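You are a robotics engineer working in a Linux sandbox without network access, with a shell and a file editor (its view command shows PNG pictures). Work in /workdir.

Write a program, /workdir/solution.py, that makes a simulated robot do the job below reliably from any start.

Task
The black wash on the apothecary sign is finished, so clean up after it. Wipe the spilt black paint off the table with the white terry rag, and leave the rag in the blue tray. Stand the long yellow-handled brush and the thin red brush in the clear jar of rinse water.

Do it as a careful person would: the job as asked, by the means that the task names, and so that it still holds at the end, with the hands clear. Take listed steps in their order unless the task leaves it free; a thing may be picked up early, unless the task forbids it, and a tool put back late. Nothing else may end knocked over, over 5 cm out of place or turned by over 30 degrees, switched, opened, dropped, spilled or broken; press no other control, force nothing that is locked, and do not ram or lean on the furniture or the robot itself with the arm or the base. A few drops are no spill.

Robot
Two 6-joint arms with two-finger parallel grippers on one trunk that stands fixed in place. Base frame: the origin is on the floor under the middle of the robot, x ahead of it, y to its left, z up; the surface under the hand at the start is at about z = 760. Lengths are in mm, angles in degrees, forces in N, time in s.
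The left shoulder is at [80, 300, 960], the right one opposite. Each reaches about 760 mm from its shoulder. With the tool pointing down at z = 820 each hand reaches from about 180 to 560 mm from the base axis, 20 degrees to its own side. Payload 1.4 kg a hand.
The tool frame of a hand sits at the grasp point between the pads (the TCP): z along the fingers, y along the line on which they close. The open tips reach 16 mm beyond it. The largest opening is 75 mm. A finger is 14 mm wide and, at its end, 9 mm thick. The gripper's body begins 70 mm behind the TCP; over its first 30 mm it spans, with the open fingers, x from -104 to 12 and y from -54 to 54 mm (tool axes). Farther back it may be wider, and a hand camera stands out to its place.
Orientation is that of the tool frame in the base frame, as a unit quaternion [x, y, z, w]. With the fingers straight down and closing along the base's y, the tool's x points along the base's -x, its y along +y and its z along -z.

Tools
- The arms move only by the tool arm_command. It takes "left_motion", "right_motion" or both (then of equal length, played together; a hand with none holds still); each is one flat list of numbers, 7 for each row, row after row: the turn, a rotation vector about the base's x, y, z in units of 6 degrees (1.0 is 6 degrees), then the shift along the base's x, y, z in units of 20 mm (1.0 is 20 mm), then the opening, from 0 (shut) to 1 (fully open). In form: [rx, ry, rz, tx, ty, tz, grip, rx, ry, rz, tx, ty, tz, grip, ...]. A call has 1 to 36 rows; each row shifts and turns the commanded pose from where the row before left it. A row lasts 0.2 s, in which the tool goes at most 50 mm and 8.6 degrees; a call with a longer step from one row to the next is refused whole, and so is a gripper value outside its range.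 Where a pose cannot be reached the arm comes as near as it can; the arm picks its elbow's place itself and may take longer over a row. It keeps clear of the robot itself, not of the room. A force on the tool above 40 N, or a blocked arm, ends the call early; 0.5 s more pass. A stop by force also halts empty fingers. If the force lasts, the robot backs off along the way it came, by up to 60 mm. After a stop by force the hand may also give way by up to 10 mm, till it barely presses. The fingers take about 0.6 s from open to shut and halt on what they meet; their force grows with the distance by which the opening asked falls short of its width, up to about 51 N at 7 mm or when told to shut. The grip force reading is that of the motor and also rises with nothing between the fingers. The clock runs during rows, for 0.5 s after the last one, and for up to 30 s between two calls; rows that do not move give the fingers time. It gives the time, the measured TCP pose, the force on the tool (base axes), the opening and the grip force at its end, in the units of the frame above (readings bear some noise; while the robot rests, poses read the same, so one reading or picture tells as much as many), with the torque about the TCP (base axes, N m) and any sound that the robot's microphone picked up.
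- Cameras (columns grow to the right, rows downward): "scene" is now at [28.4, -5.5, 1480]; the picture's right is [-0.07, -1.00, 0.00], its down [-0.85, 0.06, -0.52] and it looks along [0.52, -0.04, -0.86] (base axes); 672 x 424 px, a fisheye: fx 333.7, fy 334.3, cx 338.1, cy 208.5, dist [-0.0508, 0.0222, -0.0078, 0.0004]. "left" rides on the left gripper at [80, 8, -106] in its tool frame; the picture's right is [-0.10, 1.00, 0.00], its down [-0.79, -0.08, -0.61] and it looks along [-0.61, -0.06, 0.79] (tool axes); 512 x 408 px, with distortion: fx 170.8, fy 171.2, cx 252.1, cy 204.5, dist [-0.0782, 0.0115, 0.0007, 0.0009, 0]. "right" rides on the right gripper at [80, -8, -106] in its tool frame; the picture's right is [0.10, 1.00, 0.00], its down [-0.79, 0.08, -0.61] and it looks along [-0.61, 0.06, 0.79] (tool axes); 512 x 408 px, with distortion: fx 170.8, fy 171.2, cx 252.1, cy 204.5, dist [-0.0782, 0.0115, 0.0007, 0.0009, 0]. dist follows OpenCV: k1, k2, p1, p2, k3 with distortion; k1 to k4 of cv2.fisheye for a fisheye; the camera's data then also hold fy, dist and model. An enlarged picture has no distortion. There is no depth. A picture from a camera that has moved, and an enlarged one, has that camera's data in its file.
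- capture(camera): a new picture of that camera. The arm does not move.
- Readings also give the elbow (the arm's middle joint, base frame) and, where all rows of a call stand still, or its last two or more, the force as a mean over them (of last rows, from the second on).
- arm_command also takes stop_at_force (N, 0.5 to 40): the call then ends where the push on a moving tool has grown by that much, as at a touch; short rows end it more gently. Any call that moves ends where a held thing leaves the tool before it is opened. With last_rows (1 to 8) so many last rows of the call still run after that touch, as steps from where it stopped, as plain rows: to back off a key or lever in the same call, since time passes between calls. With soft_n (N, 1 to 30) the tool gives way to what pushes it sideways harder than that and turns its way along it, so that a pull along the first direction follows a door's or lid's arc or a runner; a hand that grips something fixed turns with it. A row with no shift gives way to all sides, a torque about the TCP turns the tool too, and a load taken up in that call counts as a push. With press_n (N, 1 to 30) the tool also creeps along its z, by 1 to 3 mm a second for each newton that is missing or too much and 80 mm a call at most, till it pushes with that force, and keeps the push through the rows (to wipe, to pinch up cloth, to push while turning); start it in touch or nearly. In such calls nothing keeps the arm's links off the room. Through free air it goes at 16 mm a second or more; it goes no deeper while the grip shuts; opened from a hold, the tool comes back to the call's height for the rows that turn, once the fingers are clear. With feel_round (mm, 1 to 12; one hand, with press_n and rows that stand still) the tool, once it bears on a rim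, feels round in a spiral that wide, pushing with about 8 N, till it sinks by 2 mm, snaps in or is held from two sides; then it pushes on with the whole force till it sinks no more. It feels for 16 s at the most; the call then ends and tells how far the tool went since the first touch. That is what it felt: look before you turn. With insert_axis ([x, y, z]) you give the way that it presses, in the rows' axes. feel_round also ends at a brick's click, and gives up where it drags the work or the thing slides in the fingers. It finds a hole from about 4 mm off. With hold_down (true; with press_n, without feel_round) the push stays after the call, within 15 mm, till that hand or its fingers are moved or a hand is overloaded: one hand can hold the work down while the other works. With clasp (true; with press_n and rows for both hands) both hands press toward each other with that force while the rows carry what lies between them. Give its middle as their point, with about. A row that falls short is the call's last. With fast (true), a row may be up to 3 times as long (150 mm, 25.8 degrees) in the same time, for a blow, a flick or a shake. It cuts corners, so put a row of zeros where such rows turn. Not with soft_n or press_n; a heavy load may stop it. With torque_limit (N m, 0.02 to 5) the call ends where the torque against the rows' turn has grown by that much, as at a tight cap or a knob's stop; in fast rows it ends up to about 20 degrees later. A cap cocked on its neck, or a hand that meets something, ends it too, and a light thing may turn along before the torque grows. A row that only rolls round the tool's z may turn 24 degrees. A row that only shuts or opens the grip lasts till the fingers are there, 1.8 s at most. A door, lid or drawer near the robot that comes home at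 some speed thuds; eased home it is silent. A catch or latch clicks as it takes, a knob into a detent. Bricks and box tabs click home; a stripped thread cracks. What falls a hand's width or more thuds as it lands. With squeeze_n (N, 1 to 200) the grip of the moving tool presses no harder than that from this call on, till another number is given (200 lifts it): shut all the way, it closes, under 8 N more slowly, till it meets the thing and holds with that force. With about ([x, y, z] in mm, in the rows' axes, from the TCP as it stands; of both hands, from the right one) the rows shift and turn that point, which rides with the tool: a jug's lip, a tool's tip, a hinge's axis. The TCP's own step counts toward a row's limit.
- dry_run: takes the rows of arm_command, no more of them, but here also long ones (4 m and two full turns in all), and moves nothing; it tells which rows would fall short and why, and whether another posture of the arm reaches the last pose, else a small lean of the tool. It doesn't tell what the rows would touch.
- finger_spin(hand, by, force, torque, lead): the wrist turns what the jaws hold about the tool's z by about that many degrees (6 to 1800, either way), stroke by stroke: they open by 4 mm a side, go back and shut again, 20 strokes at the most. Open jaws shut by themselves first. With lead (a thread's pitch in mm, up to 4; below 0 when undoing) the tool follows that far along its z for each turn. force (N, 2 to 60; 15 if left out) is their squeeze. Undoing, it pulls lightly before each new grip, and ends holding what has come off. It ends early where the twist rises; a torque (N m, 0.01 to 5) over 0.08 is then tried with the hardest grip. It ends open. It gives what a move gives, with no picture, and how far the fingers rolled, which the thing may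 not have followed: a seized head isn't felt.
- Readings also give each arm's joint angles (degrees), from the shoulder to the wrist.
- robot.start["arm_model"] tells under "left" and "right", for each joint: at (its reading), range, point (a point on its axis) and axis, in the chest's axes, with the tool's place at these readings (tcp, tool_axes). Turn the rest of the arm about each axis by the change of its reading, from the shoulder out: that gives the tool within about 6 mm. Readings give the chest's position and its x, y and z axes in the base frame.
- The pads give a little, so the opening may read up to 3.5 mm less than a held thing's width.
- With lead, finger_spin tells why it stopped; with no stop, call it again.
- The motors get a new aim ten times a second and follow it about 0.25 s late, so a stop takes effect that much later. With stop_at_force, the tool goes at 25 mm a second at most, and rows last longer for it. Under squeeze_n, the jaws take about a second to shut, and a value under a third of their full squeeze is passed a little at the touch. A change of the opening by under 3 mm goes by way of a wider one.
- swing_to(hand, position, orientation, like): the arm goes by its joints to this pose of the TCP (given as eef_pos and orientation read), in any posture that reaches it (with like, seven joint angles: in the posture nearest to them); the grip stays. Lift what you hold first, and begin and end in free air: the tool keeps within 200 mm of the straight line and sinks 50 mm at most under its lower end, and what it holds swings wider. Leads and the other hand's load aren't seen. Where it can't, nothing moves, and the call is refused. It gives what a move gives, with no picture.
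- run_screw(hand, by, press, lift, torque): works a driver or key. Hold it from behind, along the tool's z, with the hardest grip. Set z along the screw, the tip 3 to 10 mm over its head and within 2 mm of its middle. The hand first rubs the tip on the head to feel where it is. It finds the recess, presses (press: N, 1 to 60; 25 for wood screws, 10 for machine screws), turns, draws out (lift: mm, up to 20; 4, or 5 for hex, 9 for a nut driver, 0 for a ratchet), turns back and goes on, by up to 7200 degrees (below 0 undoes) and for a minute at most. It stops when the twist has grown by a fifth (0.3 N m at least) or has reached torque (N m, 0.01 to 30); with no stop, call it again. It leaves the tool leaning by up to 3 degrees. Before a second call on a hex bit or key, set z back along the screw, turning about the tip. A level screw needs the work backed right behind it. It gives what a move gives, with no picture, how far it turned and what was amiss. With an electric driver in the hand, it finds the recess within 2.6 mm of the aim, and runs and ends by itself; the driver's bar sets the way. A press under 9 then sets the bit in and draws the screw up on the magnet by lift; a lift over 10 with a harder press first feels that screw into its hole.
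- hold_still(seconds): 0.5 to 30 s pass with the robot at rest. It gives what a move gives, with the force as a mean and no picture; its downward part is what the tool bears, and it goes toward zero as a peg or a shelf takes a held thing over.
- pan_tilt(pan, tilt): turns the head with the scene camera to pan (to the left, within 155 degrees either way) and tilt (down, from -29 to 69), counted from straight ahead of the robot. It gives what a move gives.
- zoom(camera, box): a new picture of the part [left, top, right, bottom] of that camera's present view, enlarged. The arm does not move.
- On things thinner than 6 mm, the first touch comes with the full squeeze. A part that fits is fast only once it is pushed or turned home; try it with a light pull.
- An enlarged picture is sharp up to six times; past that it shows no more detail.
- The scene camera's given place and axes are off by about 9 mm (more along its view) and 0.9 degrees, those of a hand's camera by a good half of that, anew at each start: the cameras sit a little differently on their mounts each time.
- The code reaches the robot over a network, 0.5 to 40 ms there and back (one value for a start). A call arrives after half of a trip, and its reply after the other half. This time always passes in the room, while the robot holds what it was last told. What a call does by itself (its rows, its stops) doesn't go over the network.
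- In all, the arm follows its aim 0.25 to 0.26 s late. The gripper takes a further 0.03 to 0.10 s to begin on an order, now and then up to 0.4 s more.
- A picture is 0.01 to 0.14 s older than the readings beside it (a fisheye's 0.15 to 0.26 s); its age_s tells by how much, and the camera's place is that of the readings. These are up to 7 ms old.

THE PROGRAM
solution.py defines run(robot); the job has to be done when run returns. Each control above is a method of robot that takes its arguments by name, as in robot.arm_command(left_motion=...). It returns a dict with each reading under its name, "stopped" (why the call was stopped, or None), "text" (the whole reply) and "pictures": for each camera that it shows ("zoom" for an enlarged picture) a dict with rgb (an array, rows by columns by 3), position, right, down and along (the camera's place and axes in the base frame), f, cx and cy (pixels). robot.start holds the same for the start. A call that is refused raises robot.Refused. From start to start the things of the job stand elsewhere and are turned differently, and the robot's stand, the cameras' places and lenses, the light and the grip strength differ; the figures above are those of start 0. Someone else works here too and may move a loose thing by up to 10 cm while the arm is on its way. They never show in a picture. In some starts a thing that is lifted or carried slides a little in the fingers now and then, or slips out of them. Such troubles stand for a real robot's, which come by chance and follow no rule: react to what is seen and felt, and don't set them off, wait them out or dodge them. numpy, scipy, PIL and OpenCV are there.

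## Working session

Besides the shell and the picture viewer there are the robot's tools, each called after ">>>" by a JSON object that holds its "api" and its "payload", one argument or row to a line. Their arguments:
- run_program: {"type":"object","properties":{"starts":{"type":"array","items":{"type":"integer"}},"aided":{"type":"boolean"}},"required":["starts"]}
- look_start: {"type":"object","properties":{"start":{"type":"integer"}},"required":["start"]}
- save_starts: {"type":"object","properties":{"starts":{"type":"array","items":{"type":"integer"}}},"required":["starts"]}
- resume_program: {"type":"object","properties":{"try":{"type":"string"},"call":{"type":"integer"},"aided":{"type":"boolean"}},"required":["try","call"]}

Start 0 reads:
clock: 0.0
left_eef_pos: [399.4, 299.7, 893.1]
left_orientation: [0.005, 1.0, 0.003, 0.004]
left_force: [0.0, -0.6, -0.1]
left_ft_torque: [0.02, -0.03, -0.01]
left_gripper_width: 75.1
left_grasp_force: 0.1
left_joint angles: [0.2, 26.3, 0.0, 91.9, 61.3, 90.3, -0.3]
left_elbow: [196.3, 301.9, 1198.0]
right_eef_pos: [498.8, -298.9, 887.9]
right_orientation: [-0.005, 1.0, -0.004, 0.003]
right_force: [1.3, 0.4, 0.4]
right_ft_torque: [-0.03, 0.05, 0.0]
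right_gripper_width: 74.9
right_grasp_force: 0.1
right_joint angles: [0.3, 52.4, 0.0, 49.6, 77.6, 90.4, -0.3]
right_elbow: [288.7, -295.1, 1120.5]
chest position: [-0.1, 0.1, 960.0]
chest axes: [[1.0, 0.0, 0.0], [0.0, 1.0, 0.0], [0.0, 0.0, 1.0]]
head pan, tilt: [-4.2, 58.8]
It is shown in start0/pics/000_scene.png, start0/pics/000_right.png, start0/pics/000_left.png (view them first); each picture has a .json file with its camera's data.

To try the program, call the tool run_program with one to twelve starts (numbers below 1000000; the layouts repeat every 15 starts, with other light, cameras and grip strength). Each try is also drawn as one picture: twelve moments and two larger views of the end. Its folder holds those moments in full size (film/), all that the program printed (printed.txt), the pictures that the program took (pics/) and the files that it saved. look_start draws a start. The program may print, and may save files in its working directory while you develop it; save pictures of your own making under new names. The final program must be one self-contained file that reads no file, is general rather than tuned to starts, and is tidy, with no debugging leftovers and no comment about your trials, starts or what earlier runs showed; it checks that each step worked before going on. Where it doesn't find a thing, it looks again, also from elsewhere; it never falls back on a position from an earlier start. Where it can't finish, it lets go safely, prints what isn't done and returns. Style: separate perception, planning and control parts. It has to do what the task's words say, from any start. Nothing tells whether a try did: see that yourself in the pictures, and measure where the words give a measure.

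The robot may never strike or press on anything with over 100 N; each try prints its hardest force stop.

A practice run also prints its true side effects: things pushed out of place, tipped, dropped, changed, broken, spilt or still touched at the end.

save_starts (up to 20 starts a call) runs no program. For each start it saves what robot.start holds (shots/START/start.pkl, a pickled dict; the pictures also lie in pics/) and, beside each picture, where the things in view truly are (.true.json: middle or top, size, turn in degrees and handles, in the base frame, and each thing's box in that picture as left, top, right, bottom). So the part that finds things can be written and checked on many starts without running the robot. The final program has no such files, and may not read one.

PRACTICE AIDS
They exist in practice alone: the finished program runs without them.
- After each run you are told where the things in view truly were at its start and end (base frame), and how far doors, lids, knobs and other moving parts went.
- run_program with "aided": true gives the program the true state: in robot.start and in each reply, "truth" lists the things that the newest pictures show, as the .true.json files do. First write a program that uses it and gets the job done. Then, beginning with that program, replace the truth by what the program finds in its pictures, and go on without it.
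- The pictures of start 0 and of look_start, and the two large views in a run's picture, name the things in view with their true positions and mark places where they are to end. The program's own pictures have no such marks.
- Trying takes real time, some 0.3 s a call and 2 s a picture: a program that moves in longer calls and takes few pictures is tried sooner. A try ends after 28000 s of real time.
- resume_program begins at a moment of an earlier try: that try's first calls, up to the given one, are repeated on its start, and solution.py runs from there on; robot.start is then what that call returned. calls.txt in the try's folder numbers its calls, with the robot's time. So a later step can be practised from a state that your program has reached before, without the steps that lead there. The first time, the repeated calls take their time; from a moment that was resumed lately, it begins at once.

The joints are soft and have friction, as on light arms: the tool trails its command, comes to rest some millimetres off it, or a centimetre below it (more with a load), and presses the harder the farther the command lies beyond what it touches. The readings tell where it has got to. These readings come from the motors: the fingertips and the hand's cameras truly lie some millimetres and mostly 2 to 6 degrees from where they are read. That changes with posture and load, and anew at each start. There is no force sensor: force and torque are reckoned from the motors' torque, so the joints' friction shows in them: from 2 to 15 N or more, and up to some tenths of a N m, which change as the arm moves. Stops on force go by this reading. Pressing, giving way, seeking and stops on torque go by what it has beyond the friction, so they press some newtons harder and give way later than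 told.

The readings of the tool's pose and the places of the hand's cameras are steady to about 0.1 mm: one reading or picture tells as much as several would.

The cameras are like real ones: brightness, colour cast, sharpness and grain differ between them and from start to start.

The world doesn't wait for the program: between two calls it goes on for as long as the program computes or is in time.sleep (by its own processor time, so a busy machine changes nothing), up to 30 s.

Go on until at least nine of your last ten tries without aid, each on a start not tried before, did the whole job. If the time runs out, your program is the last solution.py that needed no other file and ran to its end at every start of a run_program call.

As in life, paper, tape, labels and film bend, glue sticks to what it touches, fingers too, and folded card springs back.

```bash
cd /workdir; ls -laR . | head -50; cat start0/pics/*.json; nproc; free -g; python3 -c "import cv2, scipy, numpy; print(cv2.__version__, scipy.__version__, numpy.__version__)"
```

```text
.:
total 16
drwxr-xr-x  4 agent agent 4096 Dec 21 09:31 .
drwxr-xr-x 22 root  root  4096 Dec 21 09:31 ..
drwxr-xr-x  2 agent agent 4096 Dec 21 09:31 pics
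drwxr-xr-x  3 agent agent 4096 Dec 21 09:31 start0

./pics:
total 8
drwxr-xr-x 2 agent agent 4096 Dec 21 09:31 .
drwxr-xr-x 4 agent agent 4096 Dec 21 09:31 ..

./start0:
total 12
drwxr-xr-x 3 agent agent 4096 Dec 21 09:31 .
drwxr-xr-x 4 agent agent 4096 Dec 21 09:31 ..
drwxr-xr-x 2 agent agent 4096 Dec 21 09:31 pics

./start0/pics:
total 952
drwxr-xr-x 2 agent agent   4096 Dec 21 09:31 .
drwxr-xr-x 3 agent agent   4096 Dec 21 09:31 ..
-rw-r--r-- 1 agent agent    274 Jan  1  1970 000_left.json
-rw-r--r-- 1 agent agent 281050 Jan  1  1970 000_left.png
-rw-r--r-- 1 agent agent    275 Jan  1  1970 000_right.json
-rw-r--r-- 1 agent agent 270646 Jan  1  1970 000_right.png
-rw-r--r-- 1 agent agent    271 Jan  1  1970 000_scene.json
-rw-r--r-- 1 agent agent 393563 Jan  1  1970 000_scene.png
{"position": [319.1, 307.0, 998.9], "right": [0.1067, 0.9943, 0.0062], "down": [0.7806, -0.0876, 0.6189], "along": [0.6159, -0.0612, -0.7855], "f": 170.8, "cx": 252.1, "cy": 204.5, "fy": 171.2, "dist": [-0.0782, 0.0115, 0.0007, 0.0009, 0], "model": "radial", "age_s": 0.088}{"position": [418.7, -305.9, 994.4], "right": [-0.1069, 0.9942, -0.0069], "down": [0.7824, 0.0884, 0.6165], "along": [0.6135, 0.0605, -0.7873], "f": 170.8, "cx": 252.1, "cy": 204.5, "fy": 171.2, "dist": [-0.0782, 0.0115, 0.0007, 0.0009, 0], "model": "radial", "age_s": 0.081}{"position": [28.4, -5.5, 1480.0], "right": [-0.0735, -0.9973, 0.0], "down": [-0.8533, 0.0629, -0.5176], "along": [0.5162, -0.0381, -0.8556], "f": 333.7, "cx": 338.1, "cy": 208.5, "fy": 334.3, "dist": [-0.0508, 0.0222, -0.0078, 0.0004], "model": "fisheye", "age_s": 0.24}2
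               total        used        free      shared  buff/cache   available
Mem:               3           0           3           0           0           3
Swap:              0           0           0
4.12.0 1.16.1 2.3.5
```

View /workdir/start0/pics/000_scene.png

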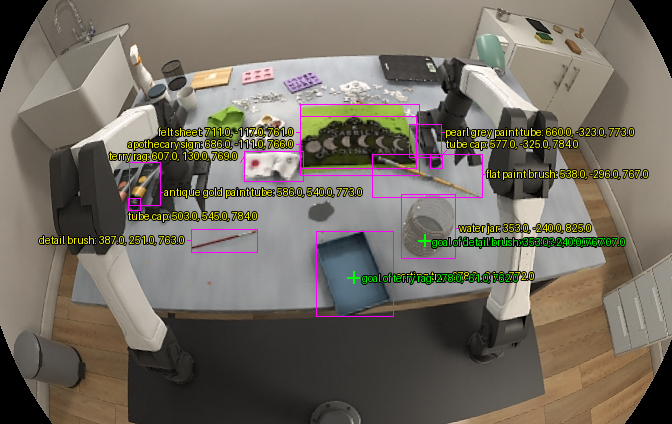

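View /workdir/start0/pics/000_left.png

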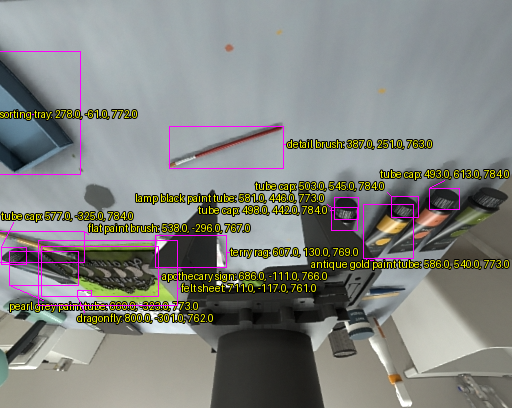

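View /workdir/start0/pics/000_right.png

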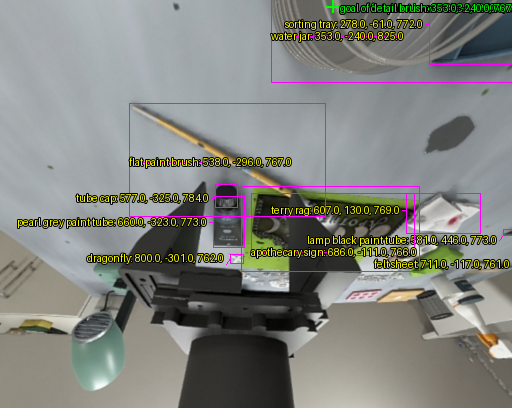

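>>> {"api": "save_starts", "payload": {
  "starts": [0,1,2,3,4,5,6,7,8,9,10,11,12,13,14]
}}

```text
shots/0: start.pkl, pics/000_scene.true.json, pics/000_right.true.json, pics/000_left.true.json
shots/1: start.pkl, pics/000_scene.true.json, pics/000_right.true.json, pics/000_left.true.json
shots/2: start.pkl, pics/000_scene.true.json, pics/000_right.true.json, pics/000_left.true.json
shots/3: start.pkl, pics/000_scene.true.json, pics/000_right.true.json, pics/000_left.true.json
shots/4: start.pkl, pics/000_scene.true.json, pics/000_right.true.json, pics/000_left.true.json
shots/5: start.pkl, pics/000_scene.true.json, pics/000_right.true.json, pics/000_left.true.json
shots/6: start.pkl, pics/000_scene.true.json, pics/000_right.true.json, pics/000_left.true.json
shots/7: start.pkl, pics/000_scene.true.json, pics/000_right.true.json, pics/000_left.true.json
shots/8: start.pkl, pics/000_scene.true.json, pics/000_right.true.json, pics/000_left.true.json
shots/9: start.pkl, pics/000_scene.true.json, pics/000_right.true.json, pics/000_left.true.json
start 10: the simulator could not run this start; take another
shots/11: start.pkl, pics/000_scene.true.json, pics/000_right.true.json, pics/000_left.true.json
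shots/12: start.pkl, pics/000_scene.true.json, pics/000_right.true.json, pics/000_left.true.json
shots/13: start.pkl, pics/000_scene.true.json, pics/000_right.true.json, pics/000_left.true.json
shots/14: start.pkl, pics/000_scene.true.json, pics/000_right.true.json, pics/000_left.true.json
```

```bash
cd /workdir; ls shots/0 shots/0/pics; cat shots/0/pics/000_scene.true.json; python3 -c "
import pickle
s=pickle.load(open('shots/0/start.pkl','rb'))
for k,v in s.items():
    if k=='pictures':
        for c,p in v.items(): print(c,{a:(b if a!='rgb' else b.shape) for a,b in p.items()})
    else: print(k,':',v)
"
```

```text
shots/0:
pics
start.pkl

shots/0/pics:
000_left.json
000_left.png
000_left.true.json
000_right.json
000_right.png
000_right.true.json
000_scene.json
000_scene.png
000_scene.true.json
{"time_s": 0.0, "things": [{"name": "terry rag", "centre": [607.0, 130.0, 769.0], "corners": [[651.0, 207.0, 766.0], [570.0, 207.0, 764.0], [552.0, 79.0, 764.0], [622.0, 44.0, 778.0]], "top_z": 793.0, "box": [244, 151, 303, 181]}, {"name": "sorting tray", "top": [278.0, -61.0, 762.0], "size": [160.0, 100.0], "yaw": -169.0}, {"name": "flat paint brush", "centre": [538.0, -296.0, 767.0], "size": [330.0, 16.0, 10.0], "yaw": 63.0, "tilt": 11, "foot_top_z": [756.0, 779.0], "box": [372, 154, 482, 197]}, {"name": "water jar", "centre": [353.0, -240.0, 825.0], "size": [106.0, 103.0, 130.0], "yaw": -42.0, "tilt": 0, "foot_top_z": [760.0, 890.0], "box": [401, 194, 455, 258]}, {"name": "detail brush", "centre": [387.0, 251.0, 763.0], "size": [180.0, 6.0, 6.0], "yaw": -78.0, "tilt": 0, "foot_top_z": [760.0, 766.0], "box": [191, 229, 257, 252]}, {"name": "tube cap", "centre": [577.0, -325.0, 784.0], "size": [33.0, 33.0, 19.0], "yaw": 92.0, "tilt": 82, "foot_top_z": [767.0, 802.0], "box":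 [430, 154, 442, 168]}, {"name": "pearl grey paint tube", "centre": [660.0, -323.0, 773.0], "size": [68.0, 43.0, 170.0], "yaw": 92.0, "tilt": 82, "foot_top_z": [740.0, 805.0], "box": [409, 124, 441, 157]}, {"name": "tube cap", "centre": [498.0, 442.0, 784.0], "size": [33.0, 33.0, 19.0], "yaw": 93.0, "tilt": 82, "foot_top_z": [767.0, 802.0]}, {"name": "lamp black paint tube", "centre": [581.0, 446.0, 773.0], "size": [68.0, 43.0, 170.0], "yaw": 93.0, "tilt": 82, "foot_top_z": [740.0, 805.0]}, {"name": "apothecary sign", "centre": [686.0, -111.0, 766.0], "size": [328.0, 198.0, 10.0], "yaw": -90.0, "tilt": 0, "foot_top_z": [761.0, 771.0], "box": [300, 116, 416, 168]}, {"name": "tube cap", "centre": [503.0, 545.0, 784.0], "size": [33.0, 33.0, 19.0], "yaw": 87.0, "tilt": 82, "foot_top_z": [767.0, 802.0], "box": [128, 198, 140, 210]}, {"name": "felt sheet", "centre": [711.0, -117.0, 761.0], "corners": [[843.0, -286.0, 761.0], [847.0, 48.0, 761.0], [576.0, 53.0, 761.0], [573.0, -282.0, 761.0]], "top_z": 766.0, "box": [300, 104, 419, 175]}, {"name": "antique gold paint tube", "centre": [586.0, 540.0, 773.0], "size": [68.0, 43.0, 170.0], "yaw": 87.0, "tilt": 82, "foot_top_z": [740.0, 805.0], "box": [129, 162, 160, 205]}, {"name": "dragonfly", "centre": [800.0, -301.0, 762.0], "size": [35.0, 40.0, 4.0], "yaw": -89.0, "tilt": 2, "foot_top_z": [760.0, 765.0]}, {"name": "tube cap", "centre": [493.0, 613.0, 784.0], "size": [33.0, 33.0, 19.0], "yaw": 92.0, "tilt": 82, "foot_top_z": [767.0, 802.0]}, {"name": "sorting tray", "centre": [278.0, -61.0, 772.0], "size": [180.0, 120.0, 25.0], "yaw": -166.0, "tilt": 0, "foot_top_z": [760.0, 785.0], "box": [316, 231, 393, 316]}]}stopped : None
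text : clock: 0.0
left_eef_pos: [399.4, 299.7, 893.1]
left_orientation: [0.005, 1.0, 0.003, 0.004]
left_force: [0.0, -0.6, -0.1]
left_ft_torque: [0.02, -0.03, -0.01]
left_gripper_width: 75.1
left_grasp_force: 0.1
left_joint angles: [0.2, 26.3, 0.0, 91.9, 61.3, 90.3, -0.3]
left_elbow: [196.3, 301.9, 1198.0]
right_eef_pos: [498.8, -298.9, 887.9]
right_orientation: [-0.005, 1.0, -0.004, 0.003]
right_force: [1.3, 0.4, 0.4]
right_ft_torque: [-0.03, 0.05, 0.0]
right_gripper_width: 74.9
right_grasp_force: 0.1
right_joint angles: [0.3, 52.4, 0.0, 49.6, 77.6, 90.4, -0.3]
right_elbow: [288.7, -295.1, 1120.5]
chest position: [-0.1, 0.1, 960.0]
chest axes: [[1.0, 0.0, 0.0], [0.0, 1.0, 0.0], [0.0, 0.0, 1.0]]
head pan, tilt: [-4.2, 58.8]
clock : 0.0
left_eef_pos : [399.4, 299.7, 893.1]
left_orientation : [0.005, 1.0, 0.003, 0.004]
left_force : [0.0, -0.6, -0.1]
left_ft_torque : [0.02, -0.03, -0.01]
left_gripper_width : 75.1
left_grasp_force : 0.1
left_joint angles : [0.2, 26.3, 0.0, 91.9, 61.3, 90.3, -0.3]
left_elbow : [196.3, 301.9, 1198.0]
right_eef_pos : [498.8, -298.9, 887.9]
right_orientation : [-0.005, 1.0, -0.004, 0.003]
right_force : [1.3, 0.4, 0.4]
right_ft_torque : [-0.03, 0.05, 0.0]
right_gripper_width : 74.9
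right_grasp_force : 0.1
right_joint angles : [0.3, 52.4, 0.0, 49.6, 77.6, 90.4, -0.3]
right_elbow : [288.7, -295.1, 1120.5]
chest position : [-0.1, 0.1, 960.0]
chest axes : [[1.0, 0.0, 0.0], [0.0, 1.0, 0.0], [0.0, 0.0, 1.0]]
head pan, tilt : [-4.2, 58.8]
scene {'position': array([  28.4,   -5.5, 1480. ]), 'right': array([-0.0735, -0.9973,  0.    ]), 'down': array([-0.8533,  0.0629, -0.5176]), 'along': array([ 0.5162, -0.0381, -0.8556]), 'f': 333.7, 'cx': 338.1, 'cy': 208.5, 'fy': 334.3, 'dist': array([-0.0508,  0.0222, -0.0078,  0.0004]), 'model': 'fisheye', 'age_s': 0.24, 'rgb': (424, 672, 3)}
right {'position': array([ 418.7, -305.9,  994.4]), 'right': array([-0.1069,  0.9942, -0.0069]), 'down': array([0.7824, 0.0884, 0.6165]), 'along': array([ 0.6135,  0.0605, -0.7873]), 'f': 170.8, 'cx': 252.1, 'cy': 204.5, 'fy': 171.2, 'dist': array([-0.0782,  0.0115,  0.0007,  0.0009,  0.    ]), 'model': 'radial', 'age_s': 0.081, 'rgb': (408, 512, 3)}
left {'position': array([319.1, 307. , 998.9]), 'right': array([0.1067, 0.9943, 0.0062]), 'down': array([ 0.7806, -0.0876,  0.6189]), 'along': array([ 0.6159, -0.0612, -0.7855]), 'f': 170.8, 'cx': 252.1, 'cy': 204.5, 'fy': 171.2, 'dist': array([-0.0782,  0.0115,  0.0007,  0.0009,  0.    ]), 'model': 'radial', 'age_s': 0.088, 'rgb': (408, 512, 3)}
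arm_model : {'left': {'at': [0.24, 26.25, 0.0, 91.92, 61.29, 90.31, -0.29], 'range': [[-148.0, 173.0], [-88.0, 118.0], [0.0, 0.0], [2.0, 175.0], [-88.0, 88.0], [2.0, 178.0], [-118.0, 118.0]], 'point': [[60.0, 300.0, -40.9], [80.0, 299.9, 0.0], [80.0, 299.9, 0.0], [196.8, 299.4, 236.8], [441.1, 298.4, 174.0], [481.3, 298.2, 100.3], [442.1, 298.6, 64.7]], 'axis': [[0.0, 0.0, -1.0], [0.0042, 1.0, 0.0], [0.0, 0.0, 0.0], [0.0042, 1.0, 0.0], [0.0042, 1.0, 0.0], [0.9999, -0.0042, 0.0094], [-0.0094, -0.0053, 0.9999]], 'slides': [False, False, False, False, False, False, False], 'tcp': [399.3, 299.7, -66.7], 'tool_axes': [[-0.9999, 0.0092, -0.0093], [0.0092, 0.9999, 0.0054], [0.0094, 0.0053, -0.9999]]}, 'right': {'at': [0.29, 52.39, 0.0, 49.65, 77.62, 90.35, -0.26], 'range': [[-148.0, 173.0], [-88.0, 118.0], [0.0, 0.0], [2.0, 175.0], [-88.0, 88.0], [2.0, 178.0], [-118.0, 118.0]], 'point': [[60.0, -300.0, -40.9], [80.0, -299.9, 0.0], [80.0, -299.9, 0.0], [289.1, -298.8, 161.1], [541.3, -297.5, 168.7], [581.2, -297.3, 95.0], [541.9, -297.7, 59.4]], 'axis': [[0.0, 0.0, 1.0], [-0.0051, 1.0, 0.0], [0.0, 0.0, 0.0], [-0.0051, 1.0, 0.0], [-0.0051, 1.0, 0.0], [-1.0, -0.0051, -0.0061], [0.0061, -0.0061, -1.0]], 'slides': [False, False, False, False, False, False, False], 'tcp': [498.7, -299.0, -71.8], 'tool_axes': [[-0.9999, -0.0097, -0.006], [-0.0097, 0.9999, -0.0062], [0.0061, -0.0061, -1.0]]}}
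```

```bash
cd /workdir; mkdir -p view; python3 -c "
from PIL import Image
import os
ids=[i for i in range(15) if os.path.exists(f'shots/{i}/pics/000_scene.png')]
for g in range(0,len(ids),4):
    im=Image.new('RGB',(672*2,424*2))
    for k,i in enumerate(ids[g:g+4]):
        im.paste(Image.open(f'shots/{i}/pics/000_scene.png'),((k%2)*672,(k//2)*424))
    im.save(f'view/m{g//4}.png')
"
```

```text
(no output)
```

View /workdir/view/m0.png

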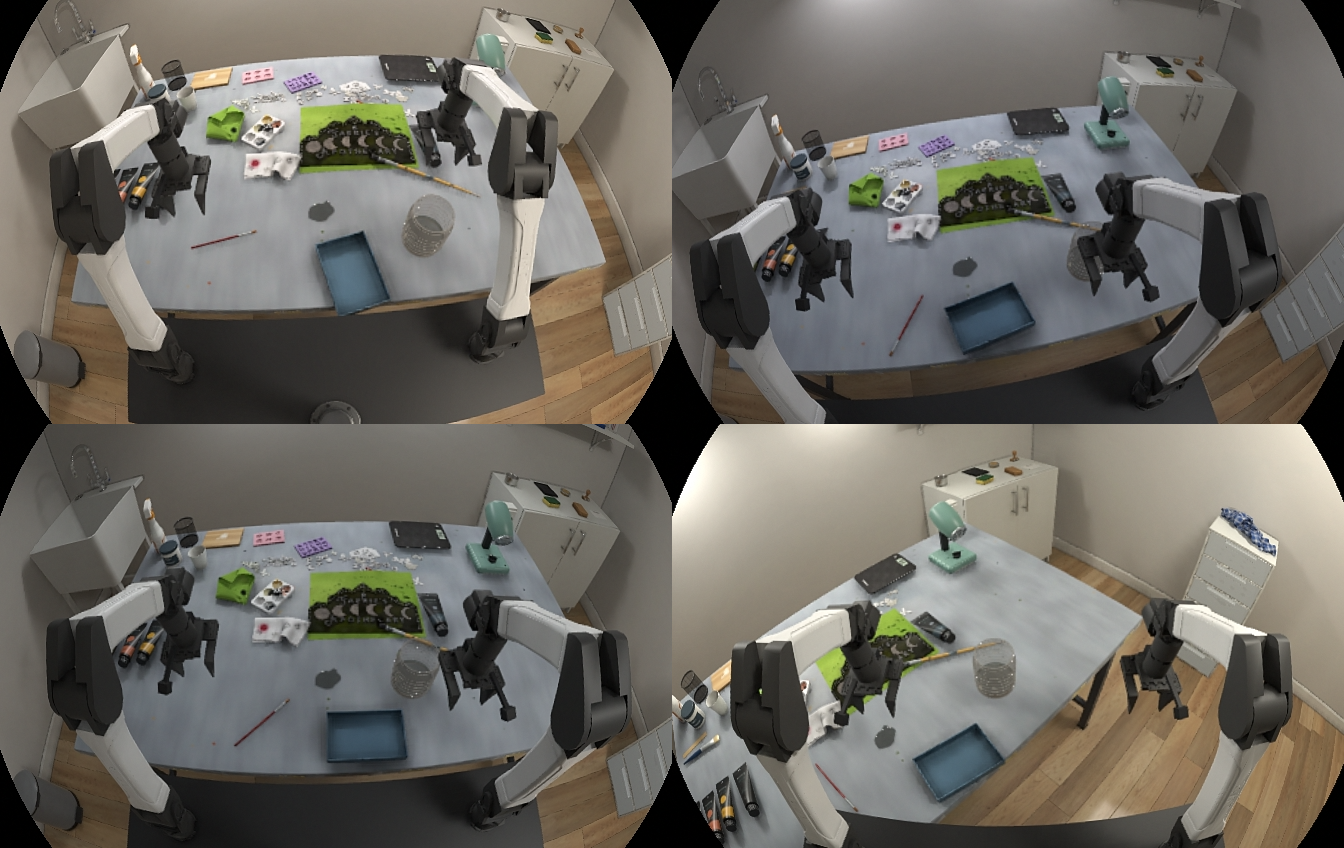

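View /workdir/view/m1.png

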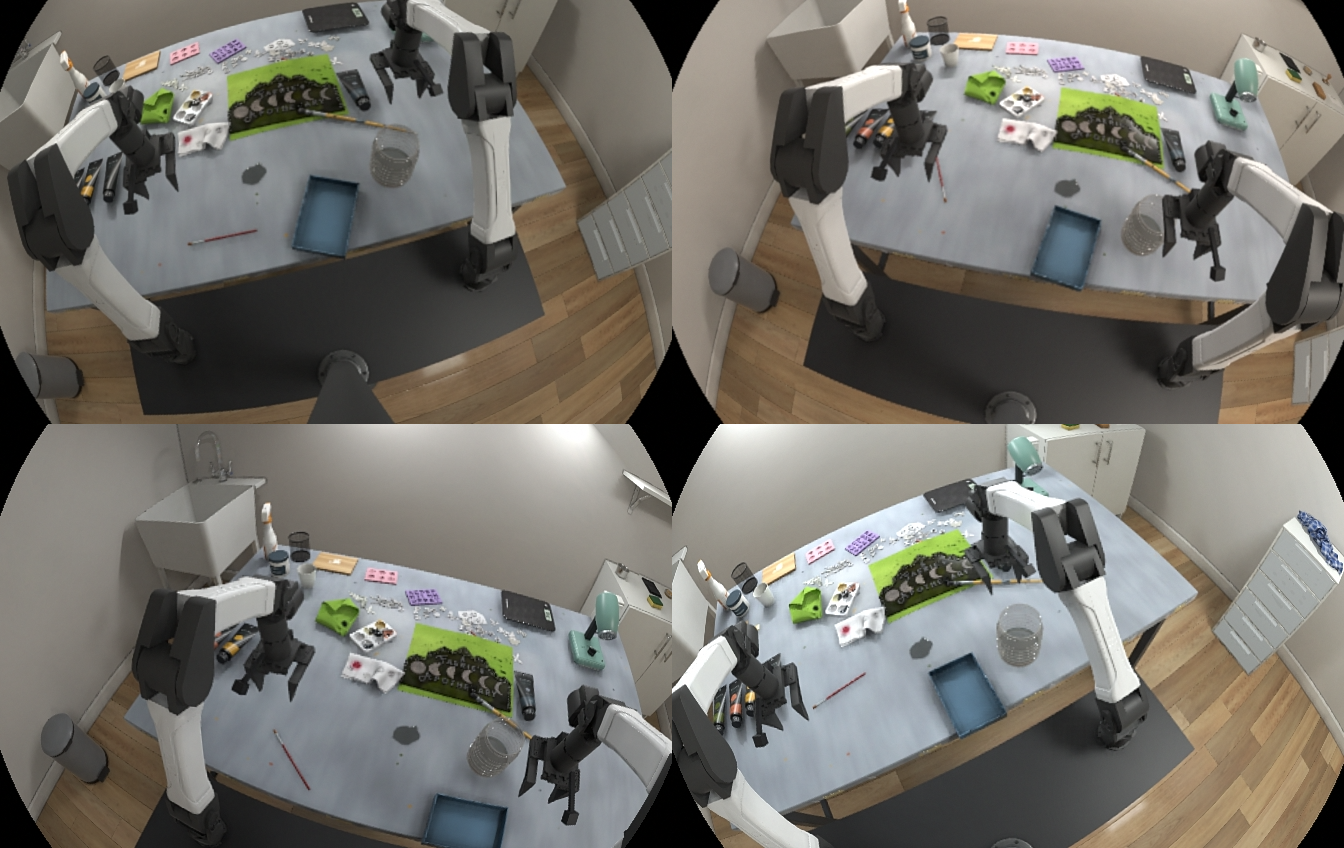

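View /workdir/view/m2.png

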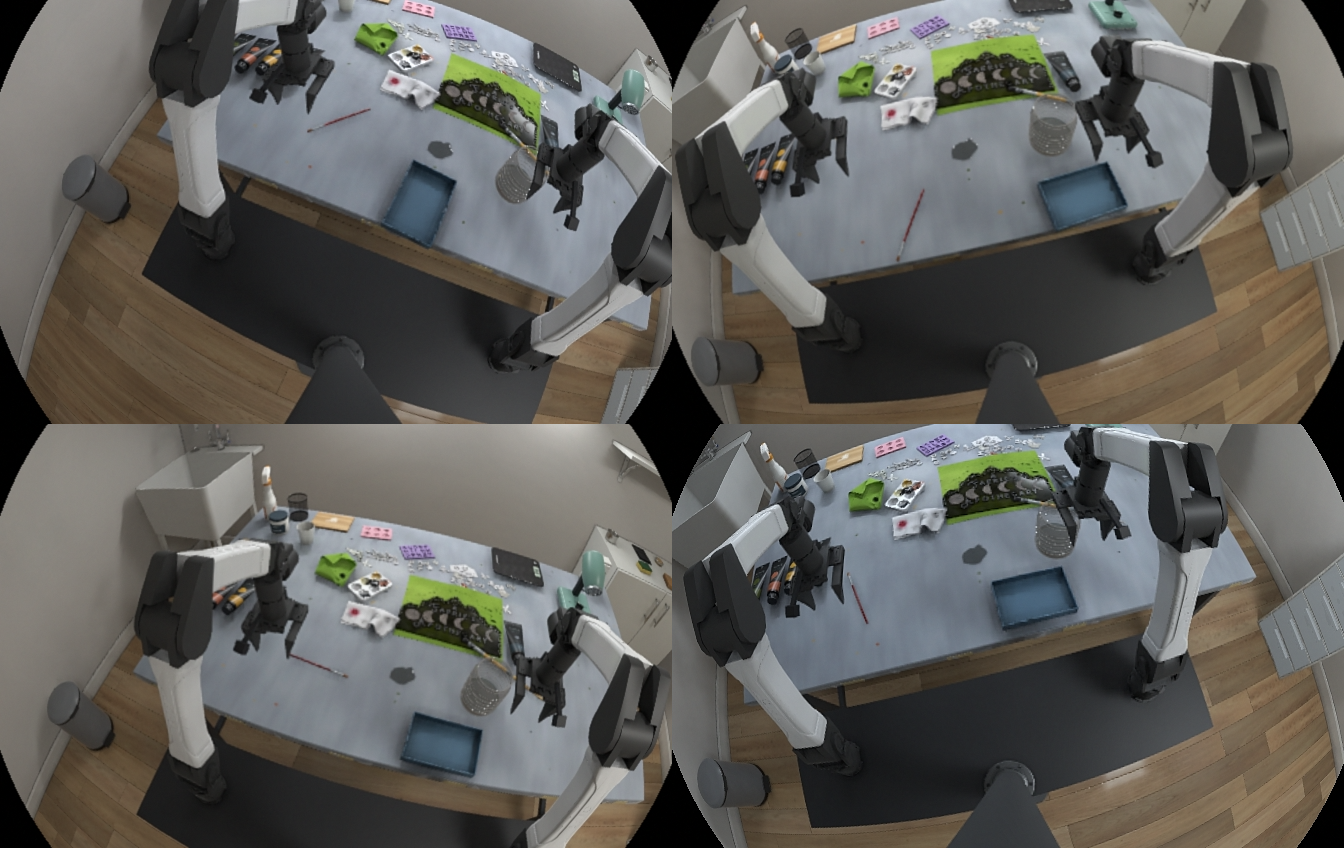

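View /workdir/view/m3.png

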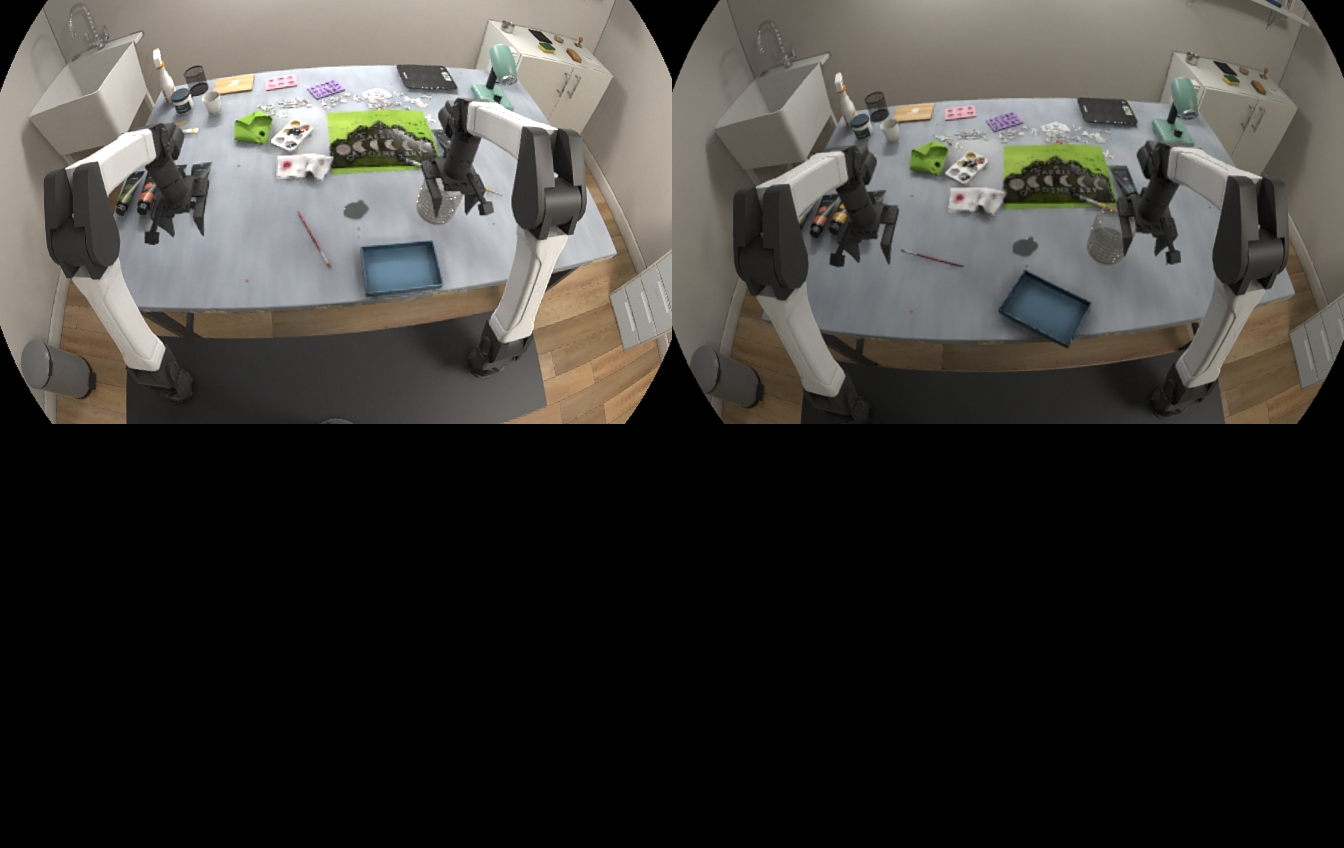

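```bash
cd /workdir; cat > tab.py <<'E'
import json,pickle,os,sys
import numpy as np
for i in map(int,sys.argv[1:]):
    if not os.path.exists(f'shots/{i}'): continue
    s=pickle.load(open(f'shots/{i}/start.pkl','rb'))
    print('---',i,'L',s['left_eef_pos'],'R',s['right_eef_pos'],'pt',s['head pan, tilt'],'cam',s['pictures']['scene']['position'], s['pictures']['scene']['f'])
    seen=set()
    for c in ('scene','left','right'):
        for t in json.load(open(f'shots/{i}/pics/000_{c}.true.json'))['things']:
            if t['name'] in('terry rag','sorting tray','flat paint brush','water jar','detail brush','apothecary sign','pearl grey paint tube') and 'centre' in t and t['name'] not in seen:
                seen.add(t['name'])
                print('  ',t['name'].ljust(22),t['centre'],t.get('yaw'),t.get('tilt'),t.get('size'),t.get('foot_top_z'),t.get('corners',''),t.get('top_z',''))
E
python3 tab.py 0 1 2 3 4 5 6 7 8 9 11 12 13 14
```

```text
--- 0 L [399.4, 299.7, 893.1] R [498.8, -298.9, 887.9] pt [-4.2, 58.8] cam [  28.4   -5.5 1480. ] 333.7
   terry rag              [607.0, 130.0, 769.0] None None None None [[651.0, 207.0, 766.0], [570.0, 207.0, 764.0], [552.0, 79.0, 764.0], [622.0, 44.0, 778.0]] 793.0
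   flat paint brush       [538.0, -296.0, 767.0] 63.0 11 [330.0, 16.0, 10.0] [756.0, 779.0]  
   water jar              [353.0, -240.0, 825.0] -42.0 0 [106.0, 103.0, 130.0] [760.0, 890.0]  
   detail brush           [387.0, 251.0, 763.0] -78.0 0 [180.0, 6.0, 6.0] [760.0, 766.0]  
   pearl grey paint tube  [660.0, -323.0, 773.0] 92.0 82 [68.0, 43.0, 170.0] [740.0, 805.0]  
   apothecary sign        [686.0, -111.0, 766.0] -90.0 0 [328.0, 198.0, 10.0] [761.0, 771.0]  
   sorting tray           [278.0, -61.0, 772.0] -166.0 0 [180.0, 120.0, 25.0] [760.0, 785.0]  
--- 1 L [397.7, 300.9, 884.5] R [306.2, -300.0, 884.0] pt [-12.4, 49.0] cam [  38.2  -18.5 1493.8] 333.7
   terry rag              [657.0, 130.0, 769.0] None None None None [[701.0, 207.0, 766.0], [620.0, 207.0, 764.0], [602.0, 79.0, 764.0], [672.0, 44.0, 778.0]] 793.0
   flat paint brush       [588.0, -296.0, 767.0] 63.0 11 [330.0, 16.0, 10.0] [756.0, 779.0]  
   water jar              [436.0, -308.0, 825.0] -92.0 0 [106.0, 103.0, 130.0] [760.0, 890.0]  
   detail brush           [362.0, 163.0, 763.0] 148.0 0 [180.0, 6.0, 6.0] [760.0, 766.0]  
   sorting tray           [346.0, -37.0, 772.0] 103.0 0 [180.0, 120.0, 25.0] [760.0, 785.0]  
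   pearl grey paint tube  [710.0, -323.0, 773.0] 92.0 82 [68.0, 43.0, 170.0] [740.0, 805.0]  
--- 2 L [400.7, 299.7, 889.2] R [306.7, -299.4, 884.2] pt [-2.2, 52.1] cam [  36.8   -3.2 1489.2] 333.7
   terry rag              [607.0, 130.0, 769.0] None None None None [[651.0, 207.0, 766.0], [570.0, 207.0, 764.0], [552.0, 79.0, 764.0], [622.0, 44.0, 778.0]] 793.0
   flat paint brush       [538.0, -296.0, 767.0] 63.0 11 [330.0, 16.0, 10.0] [756.0, 779.0]  
   water jar              [430.0, -210.0, 825.0] -90.0 0 [106.0, 103.0, 130.0] [760.0, 890.0]  
   detail brush           [333.0, 161.0, 763.0] -46.0 0 [180.0, 6.0, 6.0] [760.0, 766.0]  
   sorting tray           [290.0, -84.0, 772.0] 89.0 0 [180.0, 120.0, 25.0] [760.0, 785.0]  
   pearl grey paint tube  [660.0, -323.0, 773.0] 92.0 82 [68.0, 43.0, 170.0] [740.0, 805.0]  
--- 3 L [396.8, 300.9, 885.4] R [397.3, -299.9, 884.4] pt [-0.5, 46.7] cam [ 4.2600e+01 -8.0000e-01  1.4973e+03] 333.7
   terry rag              [408.0, 521.0, 769.0] None None None None [[385.0, 607.0, 766.0], [327.0, 549.0, 764.0], [405.0, 446.0, 764.0], [479.0, 472.0, 778.0]] 793.0
   flat paint brush       [661.0, 171.0, 767.0] 108.0 11 [330.0, 16.0, 10.0] [756.0, 779.0]  
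   water jar              [559.0, 41.0, 825.0] -38.0 0 [106.0, 103.0, 130.0] [760.0, 890.0]  
   detail brush           [238.0, 433.0, 763.0] -126.0 0 [180.0, 6.0, 6.0] [760.0, 766.0]  
   sorting tray           [330.0, 125.0, 772.0] 125.0 0 [180.0, 120.0, 25.0] [760.0, 785.0]  
   apothecary sign        [634.0, 407.0, 766.0] -45.0 0 [328.0, 198.0, 10.0] [761.0, 771.0]  
   pearl grey paint tube  [766.0, 238.0, 773.0] 137.0 82 [68.0, 43.0, 170.0] [740.0, 805.0]  
--- 4 L [393.7, 299.8, 892.3] R [499.0, -299.2, 887.9] pt [-14.1, 67.1] cam [  15.1  -15.3 1470.1] 333.7
   terry rag              [607.0, 230.0, 769.0] None None None None [[651.0, 307.0, 766.0], [570.0, 307.0, 764.0], [552.0, 179.0, 764.0], [622.0, 144.0, 778.0]] 793.0
   flat paint brush       [538.0, -196.0, 767.0] 63.0 11 [330.0, 16.0, 10.0] [756.0, 779.0]  
   water jar              [372.0, -231.0, 825.0] 63.0 0 [106.0, 103.0, 130.0] [760.0, 890.0]  
   detail brush           [305.0, 203.0, 763.0] 88.0 0 [180.0, 6.0, 6.0] [760.0, 766.0]  
   pearl grey paint tube  [660.0, -223.0, 773.0] 92.0 82 [68.0, 43.0, 170.0] [740.0, 805.0]  
   sorting tray           [293.0, -51.0, 772.0] -26.0 0 [180.0, 120.0, 25.0] [760.0, 785.0]  
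   apothecary sign        [686.0, -11.0, 766.0] -90.0 0 [328.0, 198.0, 10.0] [761.0, 771.0]  
--- 5 L [397.5, 300.3, 885.9] R [306.4, -300.3, 884.5] pt [10.4, 60.7] cam [  24.9   13.  1477.6] 333.7
   terry rag              [657.0, 80.0, 769.0] None None None None [[701.0, 157.0, 766.0], [620.0, 157.0, 764.0], [602.0, 29.0, 764.0], [672.0, -6.0, 778.0]] 793.0
   flat paint brush       [588.0, -346.0, 767.0] 63.0 11 [330.0, 16.0, 10.0] [756.0, 779.0]  
   water jar              [390.0, -244.0, 825.0] -4.0 0 [106.0, 103.0, 130.0] [760.0, 890.0]  
   detail brush           [485.0, 285.0, 763.0] -154.0 0 [180.0, 6.0, 6.0] [760.0, 766.0]  
   sorting tray           [334.0, -65.0, 772.0] -10.0 0 [180.0, 120.0, 25.0] [760.0, 785.0]  
   pearl grey paint tube  [710.0, -373.0, 773.0] 92.0 82 [68.0, 43.0, 170.0] [740.0, 805.0]  
--- 6 L [397.8, 302.3, 885.3] R [306.3, -302.3, 884.4] pt [18.9, 45.2] cam [  39.3   29.3 1499.7] 333.7
   terry rag              [607.0, 130.0, 769.0] None None None None [[651.0, 207.0, 766.0], [570.0, 207.0, 764.0], [552.0, 79.0, 764.0], [622.0, 44.0, 778.0]] 793.0
   flat paint brush       [538.0, -296.0, 767.0] 63.0 11 [330.0, 16.0, 10.0] [756.0, 779.0]  
   water jar              [430.0, -210.0, 825.0] -90.0 0 [106.0, 103.0, 130.0] [760.0, 890.0]  
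   detail brush           [303.0, 241.0, 763.0] 50.0 0 [180.0, 6.0, 6.0] [760.0, 766.0]  
   sorting tray           [250.0, -188.0, 772.0] -91.0 0 [180.0, 120.0, 25.0] [760.0, 785.0]  
   pearl grey paint tube  [660.0, -323.0, 773.0] 92.0 82 [68.0, 43.0, 170.0] [740.0, 805.0]  
--- 7 L [397.8, 299.9, 884.8] R [496.0, -299.3, 873.6] pt [-30.0, 56.7] cam [  21.   -38.6 1482.7] 333.7
   terry rag              [657.0, 80.0, 769.0] None None None None [[701.0, 157.0, 766.0], [620.0, 157.0, 764.0], [602.0, 29.0, 764.0], [672.0, -6.0, 778.0]] 793.0
   flat paint brush       [588.0, -346.0, 767.0] 63.0 11 [330.0, 16.0, 10.0] [756.0, 779.0]  
   water jar              [371.0, -266.0, 825.0] 7.0 0 [106.0, 103.0, 130.0] [760.0, 890.0]  
   detail brush           [495.0, 200.0, 763.0] 98.0 0 [180.0, 6.0, 6.0] [760.0, 766.0]  
   pearl grey paint tube  [710.0, -373.0, 773.0] 92.0 82 [68.0, 43.0, 170.0] [740.0, 805.0]  
   sorting tray           [326.0, -97.0, 772.0] 179.0 0 [180.0, 120.0, 25.0] [760.0, 785.0]  
   apothecary sign        [736.0, -161.0, 766.0] -90.0 0 [328.0, 198.0, 10.0] [761.0, 771.0]  
--- 8 L [397.0, 297.4, 886.5] R [396.6, -300.4, 885.8] pt [23.3, 68.6] cam [   9.8   24.1 1468.4] 333.7
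   terry rag              [657.0, 80.0, 769.0] None None None None [[701.0, 157.0, 766.0], [620.0, 157.0, 764.0], [602.0, 29.0, 764.0], [672.0, -6.0, 778.0]] 793.0
   flat paint brush       [588.0, -346.0, 767.0] 63.0 11 [330.0, 16.0, 10.0] [756.0, 779.0]  
   water jar              [480.0, -260.0, 825.0] -90.0 0 [106.0, 103.0, 130.0] [760.0, 890.0]  
   detail brush           [479.0, 218.0, 763.0] 138.0 0 [180.0, 6.0, 6.0] [760.0, 766.0]  
   sorting tray           [334.0, -43.0, 772.0] -5.0 0 [180.0, 120.0, 25.0] [760.0, 785.0]  
   pearl grey paint tube  [710.0, -373.0, 773.0] 92.0 82 [68.0, 43.0, 170.0] [740.0, 805.0]  
   apothecary sign        [736.0, -161.0, 766.0] -90.0 0 [328.0, 198.0, 10.0] [761.0, 771.0]  
--- 9 L [396.3, 299.6, 884.8] R [306.2, -299.7, 884.4] pt [-12.7, 68.8] cam [  13.   -13.3 1468.3] 333.7
   terry rag              [607.0, 130.0, 769.0] None None None None [[651.0, 207.0, 766.0], [570.0, 207.0, 764.0], [552.0, 79.0, 764.0], [622.0, 44.0, 778.0]] 793.0
   flat paint brush       [538.0, -296.0, 767.0] 63.0 11 [330.0, 16.0, 10.0] [756.0, 779.0]  
   water jar              [430.0, -210.0, 825.0] -90.0 0 [106.0, 103.0, 130.0] [760.0, 890.0]  
   detail brush           [291.0, 155.0, 763.0] 151.0 0 [180.0, 6.0, 6.0] [760.0, 766.0]  
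   sorting tray           [266.0, -242.0, 772.0] 95.0 0 [180.0, 120.0, 25.0] [760.0, 785.0]  
   pearl grey paint tube  [660.0, -323.0, 773.0] 92.0 82 [68.0, 43.0, 170.0] [740.0, 805.0]  
--- 11 L [397.4, 300.5, 884.8] R [399.2, -301.9, 884.4] pt [18.1, 51.9] cam [  33.    25.9 1489.6] 333.7
   terry rag              [657.0, 130.0, 769.0] None None None None [[701.0, 207.0, 766.0], [620.0, 207.0, 764.0], [602.0, 79.0, 764.0], [672.0, 44.0, 778.0]] 793.0
   flat paint brush       [588.0, -296.0, 767.0] 63.0 11 [330.0, 16.0, 10.0] [756.0, 779.0]  
   water jar              [480.0, -210.0, 825.0] -90.0 0 [106.0, 103.0, 130.0] [760.0, 890.0]  
   detail brush           [464.0, 224.0, 763.0] -97.0 0 [180.0, 6.0, 6.0] [760.0, 766.0]  
   sorting tray           [332.0, -135.0, 772.0] 88.0 0 [180.0, 120.0, 25.0] [760.0, 785.0]  
   pearl grey paint tube  [710.0, -323.0, 773.0] 92.0 82 [68.0, 43.0, 170.0] [740.0, 805.0]  
   apothecary sign        [736.0, -111.0, 766.0] -90.0 0 [328.0, 198.0, 10.0] [761.0, 771.0]  
--- 12 L [398.5, 303.0, 887.3] R [398.6, -300.6, 885.8] pt [-14.3, 68.8] cam [  12.7  -15.  1468.3] 333.7
   terry rag              [657.0, 80.0, 769.0] None None None None [[701.0, 157.0, 766.0], [620.0, 157.0, 764.0], [602.0, 29.0, 764.0], [672.0, -6.0, 778.0]] 793.0
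   flat paint brush       [588.0, -346.0, 767.0] 63.0 11 [330.0, 16.0, 10.0] [756.0, 779.0]  
   water jar              [480.0, -260.0, 825.0] -90.0 0 [106.0, 103.0, 130.0] [760.0, 890.0]  
   detail brush           [470.0, 277.0, 763.0] 17.0 0 [180.0, 6.0, 6.0] [760.0, 766.0]  
   sorting tray           [340.0, -160.0, 772.0] -90.0 0 [180.0, 120.0, 25.0] [760.0, 785.0]  
   pearl grey paint tube  [710.0, -373.0, 773.0] 92.0 82 [68.0, 43.0, 170.0] [740.0, 805.0]  
   apothecary sign        [736.0, -161.0, 766.0] -90.0 0 [328.0, 198.0, 10.0] [761.0, 771.0]  
--- 13 L [397.8, 299.4, 884.9] R [399.0, -303.0, 884.8] pt [-4.7, 56.7] cam [  31.1   -6.3 1482.8] 333.7
   terry rag              [657.0, 30.0, 769.0] None None None None [[701.0, 107.0, 766.0], [620.0, 107.0, 764.0], [602.0, -21.0, 764.0], [672.0, -56.0, 778.0]] 793.0
   flat paint brush       [588.0, -396.0, 767.0] 63.0 11 [330.0, 16.0, 10.0] [756.0, 779.0]  
   water jar              [480.0, -310.0, 825.0] -90.0 0 [106.0, 103.0, 130.0] [760.0, 890.0]  
   detail brush           [426.0, 15.0, 763.0] -157.0 0 [180.0, 6.0, 6.0] [760.0, 766.0]  
   sorting tray           [323.0, -186.0, 772.0] 90.0 0 [180.0, 120.0, 25.0] [760.0, 785.0]  
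   pearl grey paint tube  [710.0, -423.0, 773.0] 92.0 82 [68.0, 43.0, 170.0] [740.0, 805.0]  
   apothecary sign        [736.0, -211.0, 766.0] -90.0 0 [328.0, 198.0, 10.0] [761.0, 771.0]  
--- 14 L [399.3, 298.9, 886.4] R [397.6, -302.7, 885.9] pt [-2.3, 51.3] cam [  37.7   -3.3 1490.5] 333.7
   terry rag              [657.0, 80.0, 769.0] None None None None [[701.0, 157.0, 766.0], [620.0, 157.0, 764.0], [602.0, 29.0, 764.0], [672.0, -6.0, 778.0]] 793.0
   flat paint brush       [588.0, -346.0, 767.0] 63.0 11 [330.0, 16.0, 10.0] [756.0, 779.0]  
   water jar              [480.0, -260.0, 825.0] -90.0 0 [106.0, 103.0, 130.0] [760.0, 890.0]  
   detail brush           [472.0, 192.0, 763.0] 74.0 0 [180.0, 6.0, 6.0] [760.0, 766.0]  
   sorting tray           [325.0, -87.0, 772.0] 57.0 0 [180.0, 120.0, 25.0] [760.0, 785.0]  
   pearl grey paint tube  [710.0, -373.0, 773.0] 92.0 82 [68.0, 43.0, 170.0] [740.0, 805.0]  
   apothecary sign        [736.0, -161.0, 766.0] -90.0 0 [328.0, 198.0, 10.0] [761.0, 771.0]  
```

>>> {"api": "save_starts", "payload": {
  "starts": [25,40,18,33]
}}

```text
start 25: the simulator could not run this start; take another
start 40: the simulator could not run this start; take another
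shots/18: start.pkl, pics/000_scene.true.json, pics/000_right.true.json, pics/000_left.true.json
shots/33: start.pkl, pics/000_scene.true.json, pics/000_right.true.json, pics/000_left.true.json
```

```bash
cd /workdir; python3 tab.py 18 33; cat > solution.py <<'E'
import numpy as np, json
def run(robot):
    r = robot.pan_tilt(pan=0, tilt=57)
    print(r['text']); print(r.keys(), r['pictures'].keys())
    r = robot.capture(camera='scene')
    print(r['text']); print(r.keys())
    for box in ([400,170,500,270],[240,130,340,210],[290,180,380,250],[360,130,520,230],[190,200,300,270],[120,120,260,240],[420,50,540,190],[200,70,520,330]):
        r = robot.zoom(camera='scene', box=box)
        p = r['pictures']['zoom']
        print(box,{k:(v if k!='rgb' else v.shape) for k,v in p.items()})
    print(r['text']); print(r.keys())
    r = robot.zoom(camera='left', box=[130,100,400,340])
    p = r['pictures']['zoom']
    print({k:(v if k!='rgb' else v.shape) for k,v in p.items()})
    r = robot.arm_command(left_motion=[0,0,0,0,0,1,0]*3+[0,0,0,0,0,0,0]*3)
    print(r['text']); print(r.keys(), r['pictures'].keys())
    r = robot.dry_run(left_motion=[0,0,0,12,0,0,0])
    print(r)
    print(dir(robot))
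E
```

```text
--- 18 L [396.8, 300.8, 885.0] R [397.2, -300.6, 884.5] pt [39.2, 53.9] cam [  16.7   51.  1486.7] 333.7
   terry rag              [408.0, 521.0, 769.0] None None None None [[385.0, 607.0, 766.0], [327.0, 549.0, 764.0], [405.0, 446.0, 764.0], [479.0, 472.0, 778.0]] 793.0
   flat paint brush       [661.0, 171.0, 767.0] 108.0 11 [330.0, 16.0, 10.0] [756.0, 779.0]  
   water jar              [559.0, 41.0, 825.0] -38.0 0 [106.0, 103.0, 130.0] [760.0, 890.0]  
   detail brush           [238.0, 433.0, 763.0] -126.0 0 [180.0, 6.0, 6.0] [760.0, 766.0]  
   sorting tray           [330.0, 125.0, 772.0] 125.0 0 [180.0, 120.0, 25.0] [760.0, 785.0]  
   apothecary sign        [634.0, 407.0, 766.0] -45.0 0 [328.0, 198.0, 10.0] [761.0, 771.0]  
   pearl grey paint tube  [766.0, 238.0, 773.0] 137.0 82 [68.0, 43.0, 170.0] [740.0, 805.0]  
--- 33 L [397.0, 302.7, 885.2] R [397.8, -302.6, 884.3] pt [34.8, 50.9] cam [  23.3   48.1 1491.1] 333.7
   terry rag              [408.0, 521.0, 769.0] None None None None [[385.0, 607.0, 766.0], [327.0, 549.0, 764.0], [405.0, 446.0, 764.0], [479.0, 472.0, 778.0]] 793.0
   flat paint brush       [661.0, 171.0, 767.0] 108.0 11 [330.0, 16.0, 10.0] [756.0, 779.0]  
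   water jar              [559.0, 41.0, 825.0] -38.0 0 [106.0, 103.0, 130.0] [760.0, 890.0]  
   detail brush           [238.0, 433.0, 763.0] -126.0 0 [180.0, 6.0, 6.0] [760.0, 766.0]  
   sorting tray           [330.0, 125.0, 772.0] 125.0 0 [180.0, 120.0, 25.0] [760.0, 785.0]  
   apothecary sign        [634.0, 407.0, 766.0] -45.0 0 [328.0, 198.0, 10.0] [761.0, 771.0]  
   pearl grey paint tube  [766.0, 238.0, 773.0] 137.0 82 [68.0, 43.0, 170.0] [740.0, 805.0]  
```

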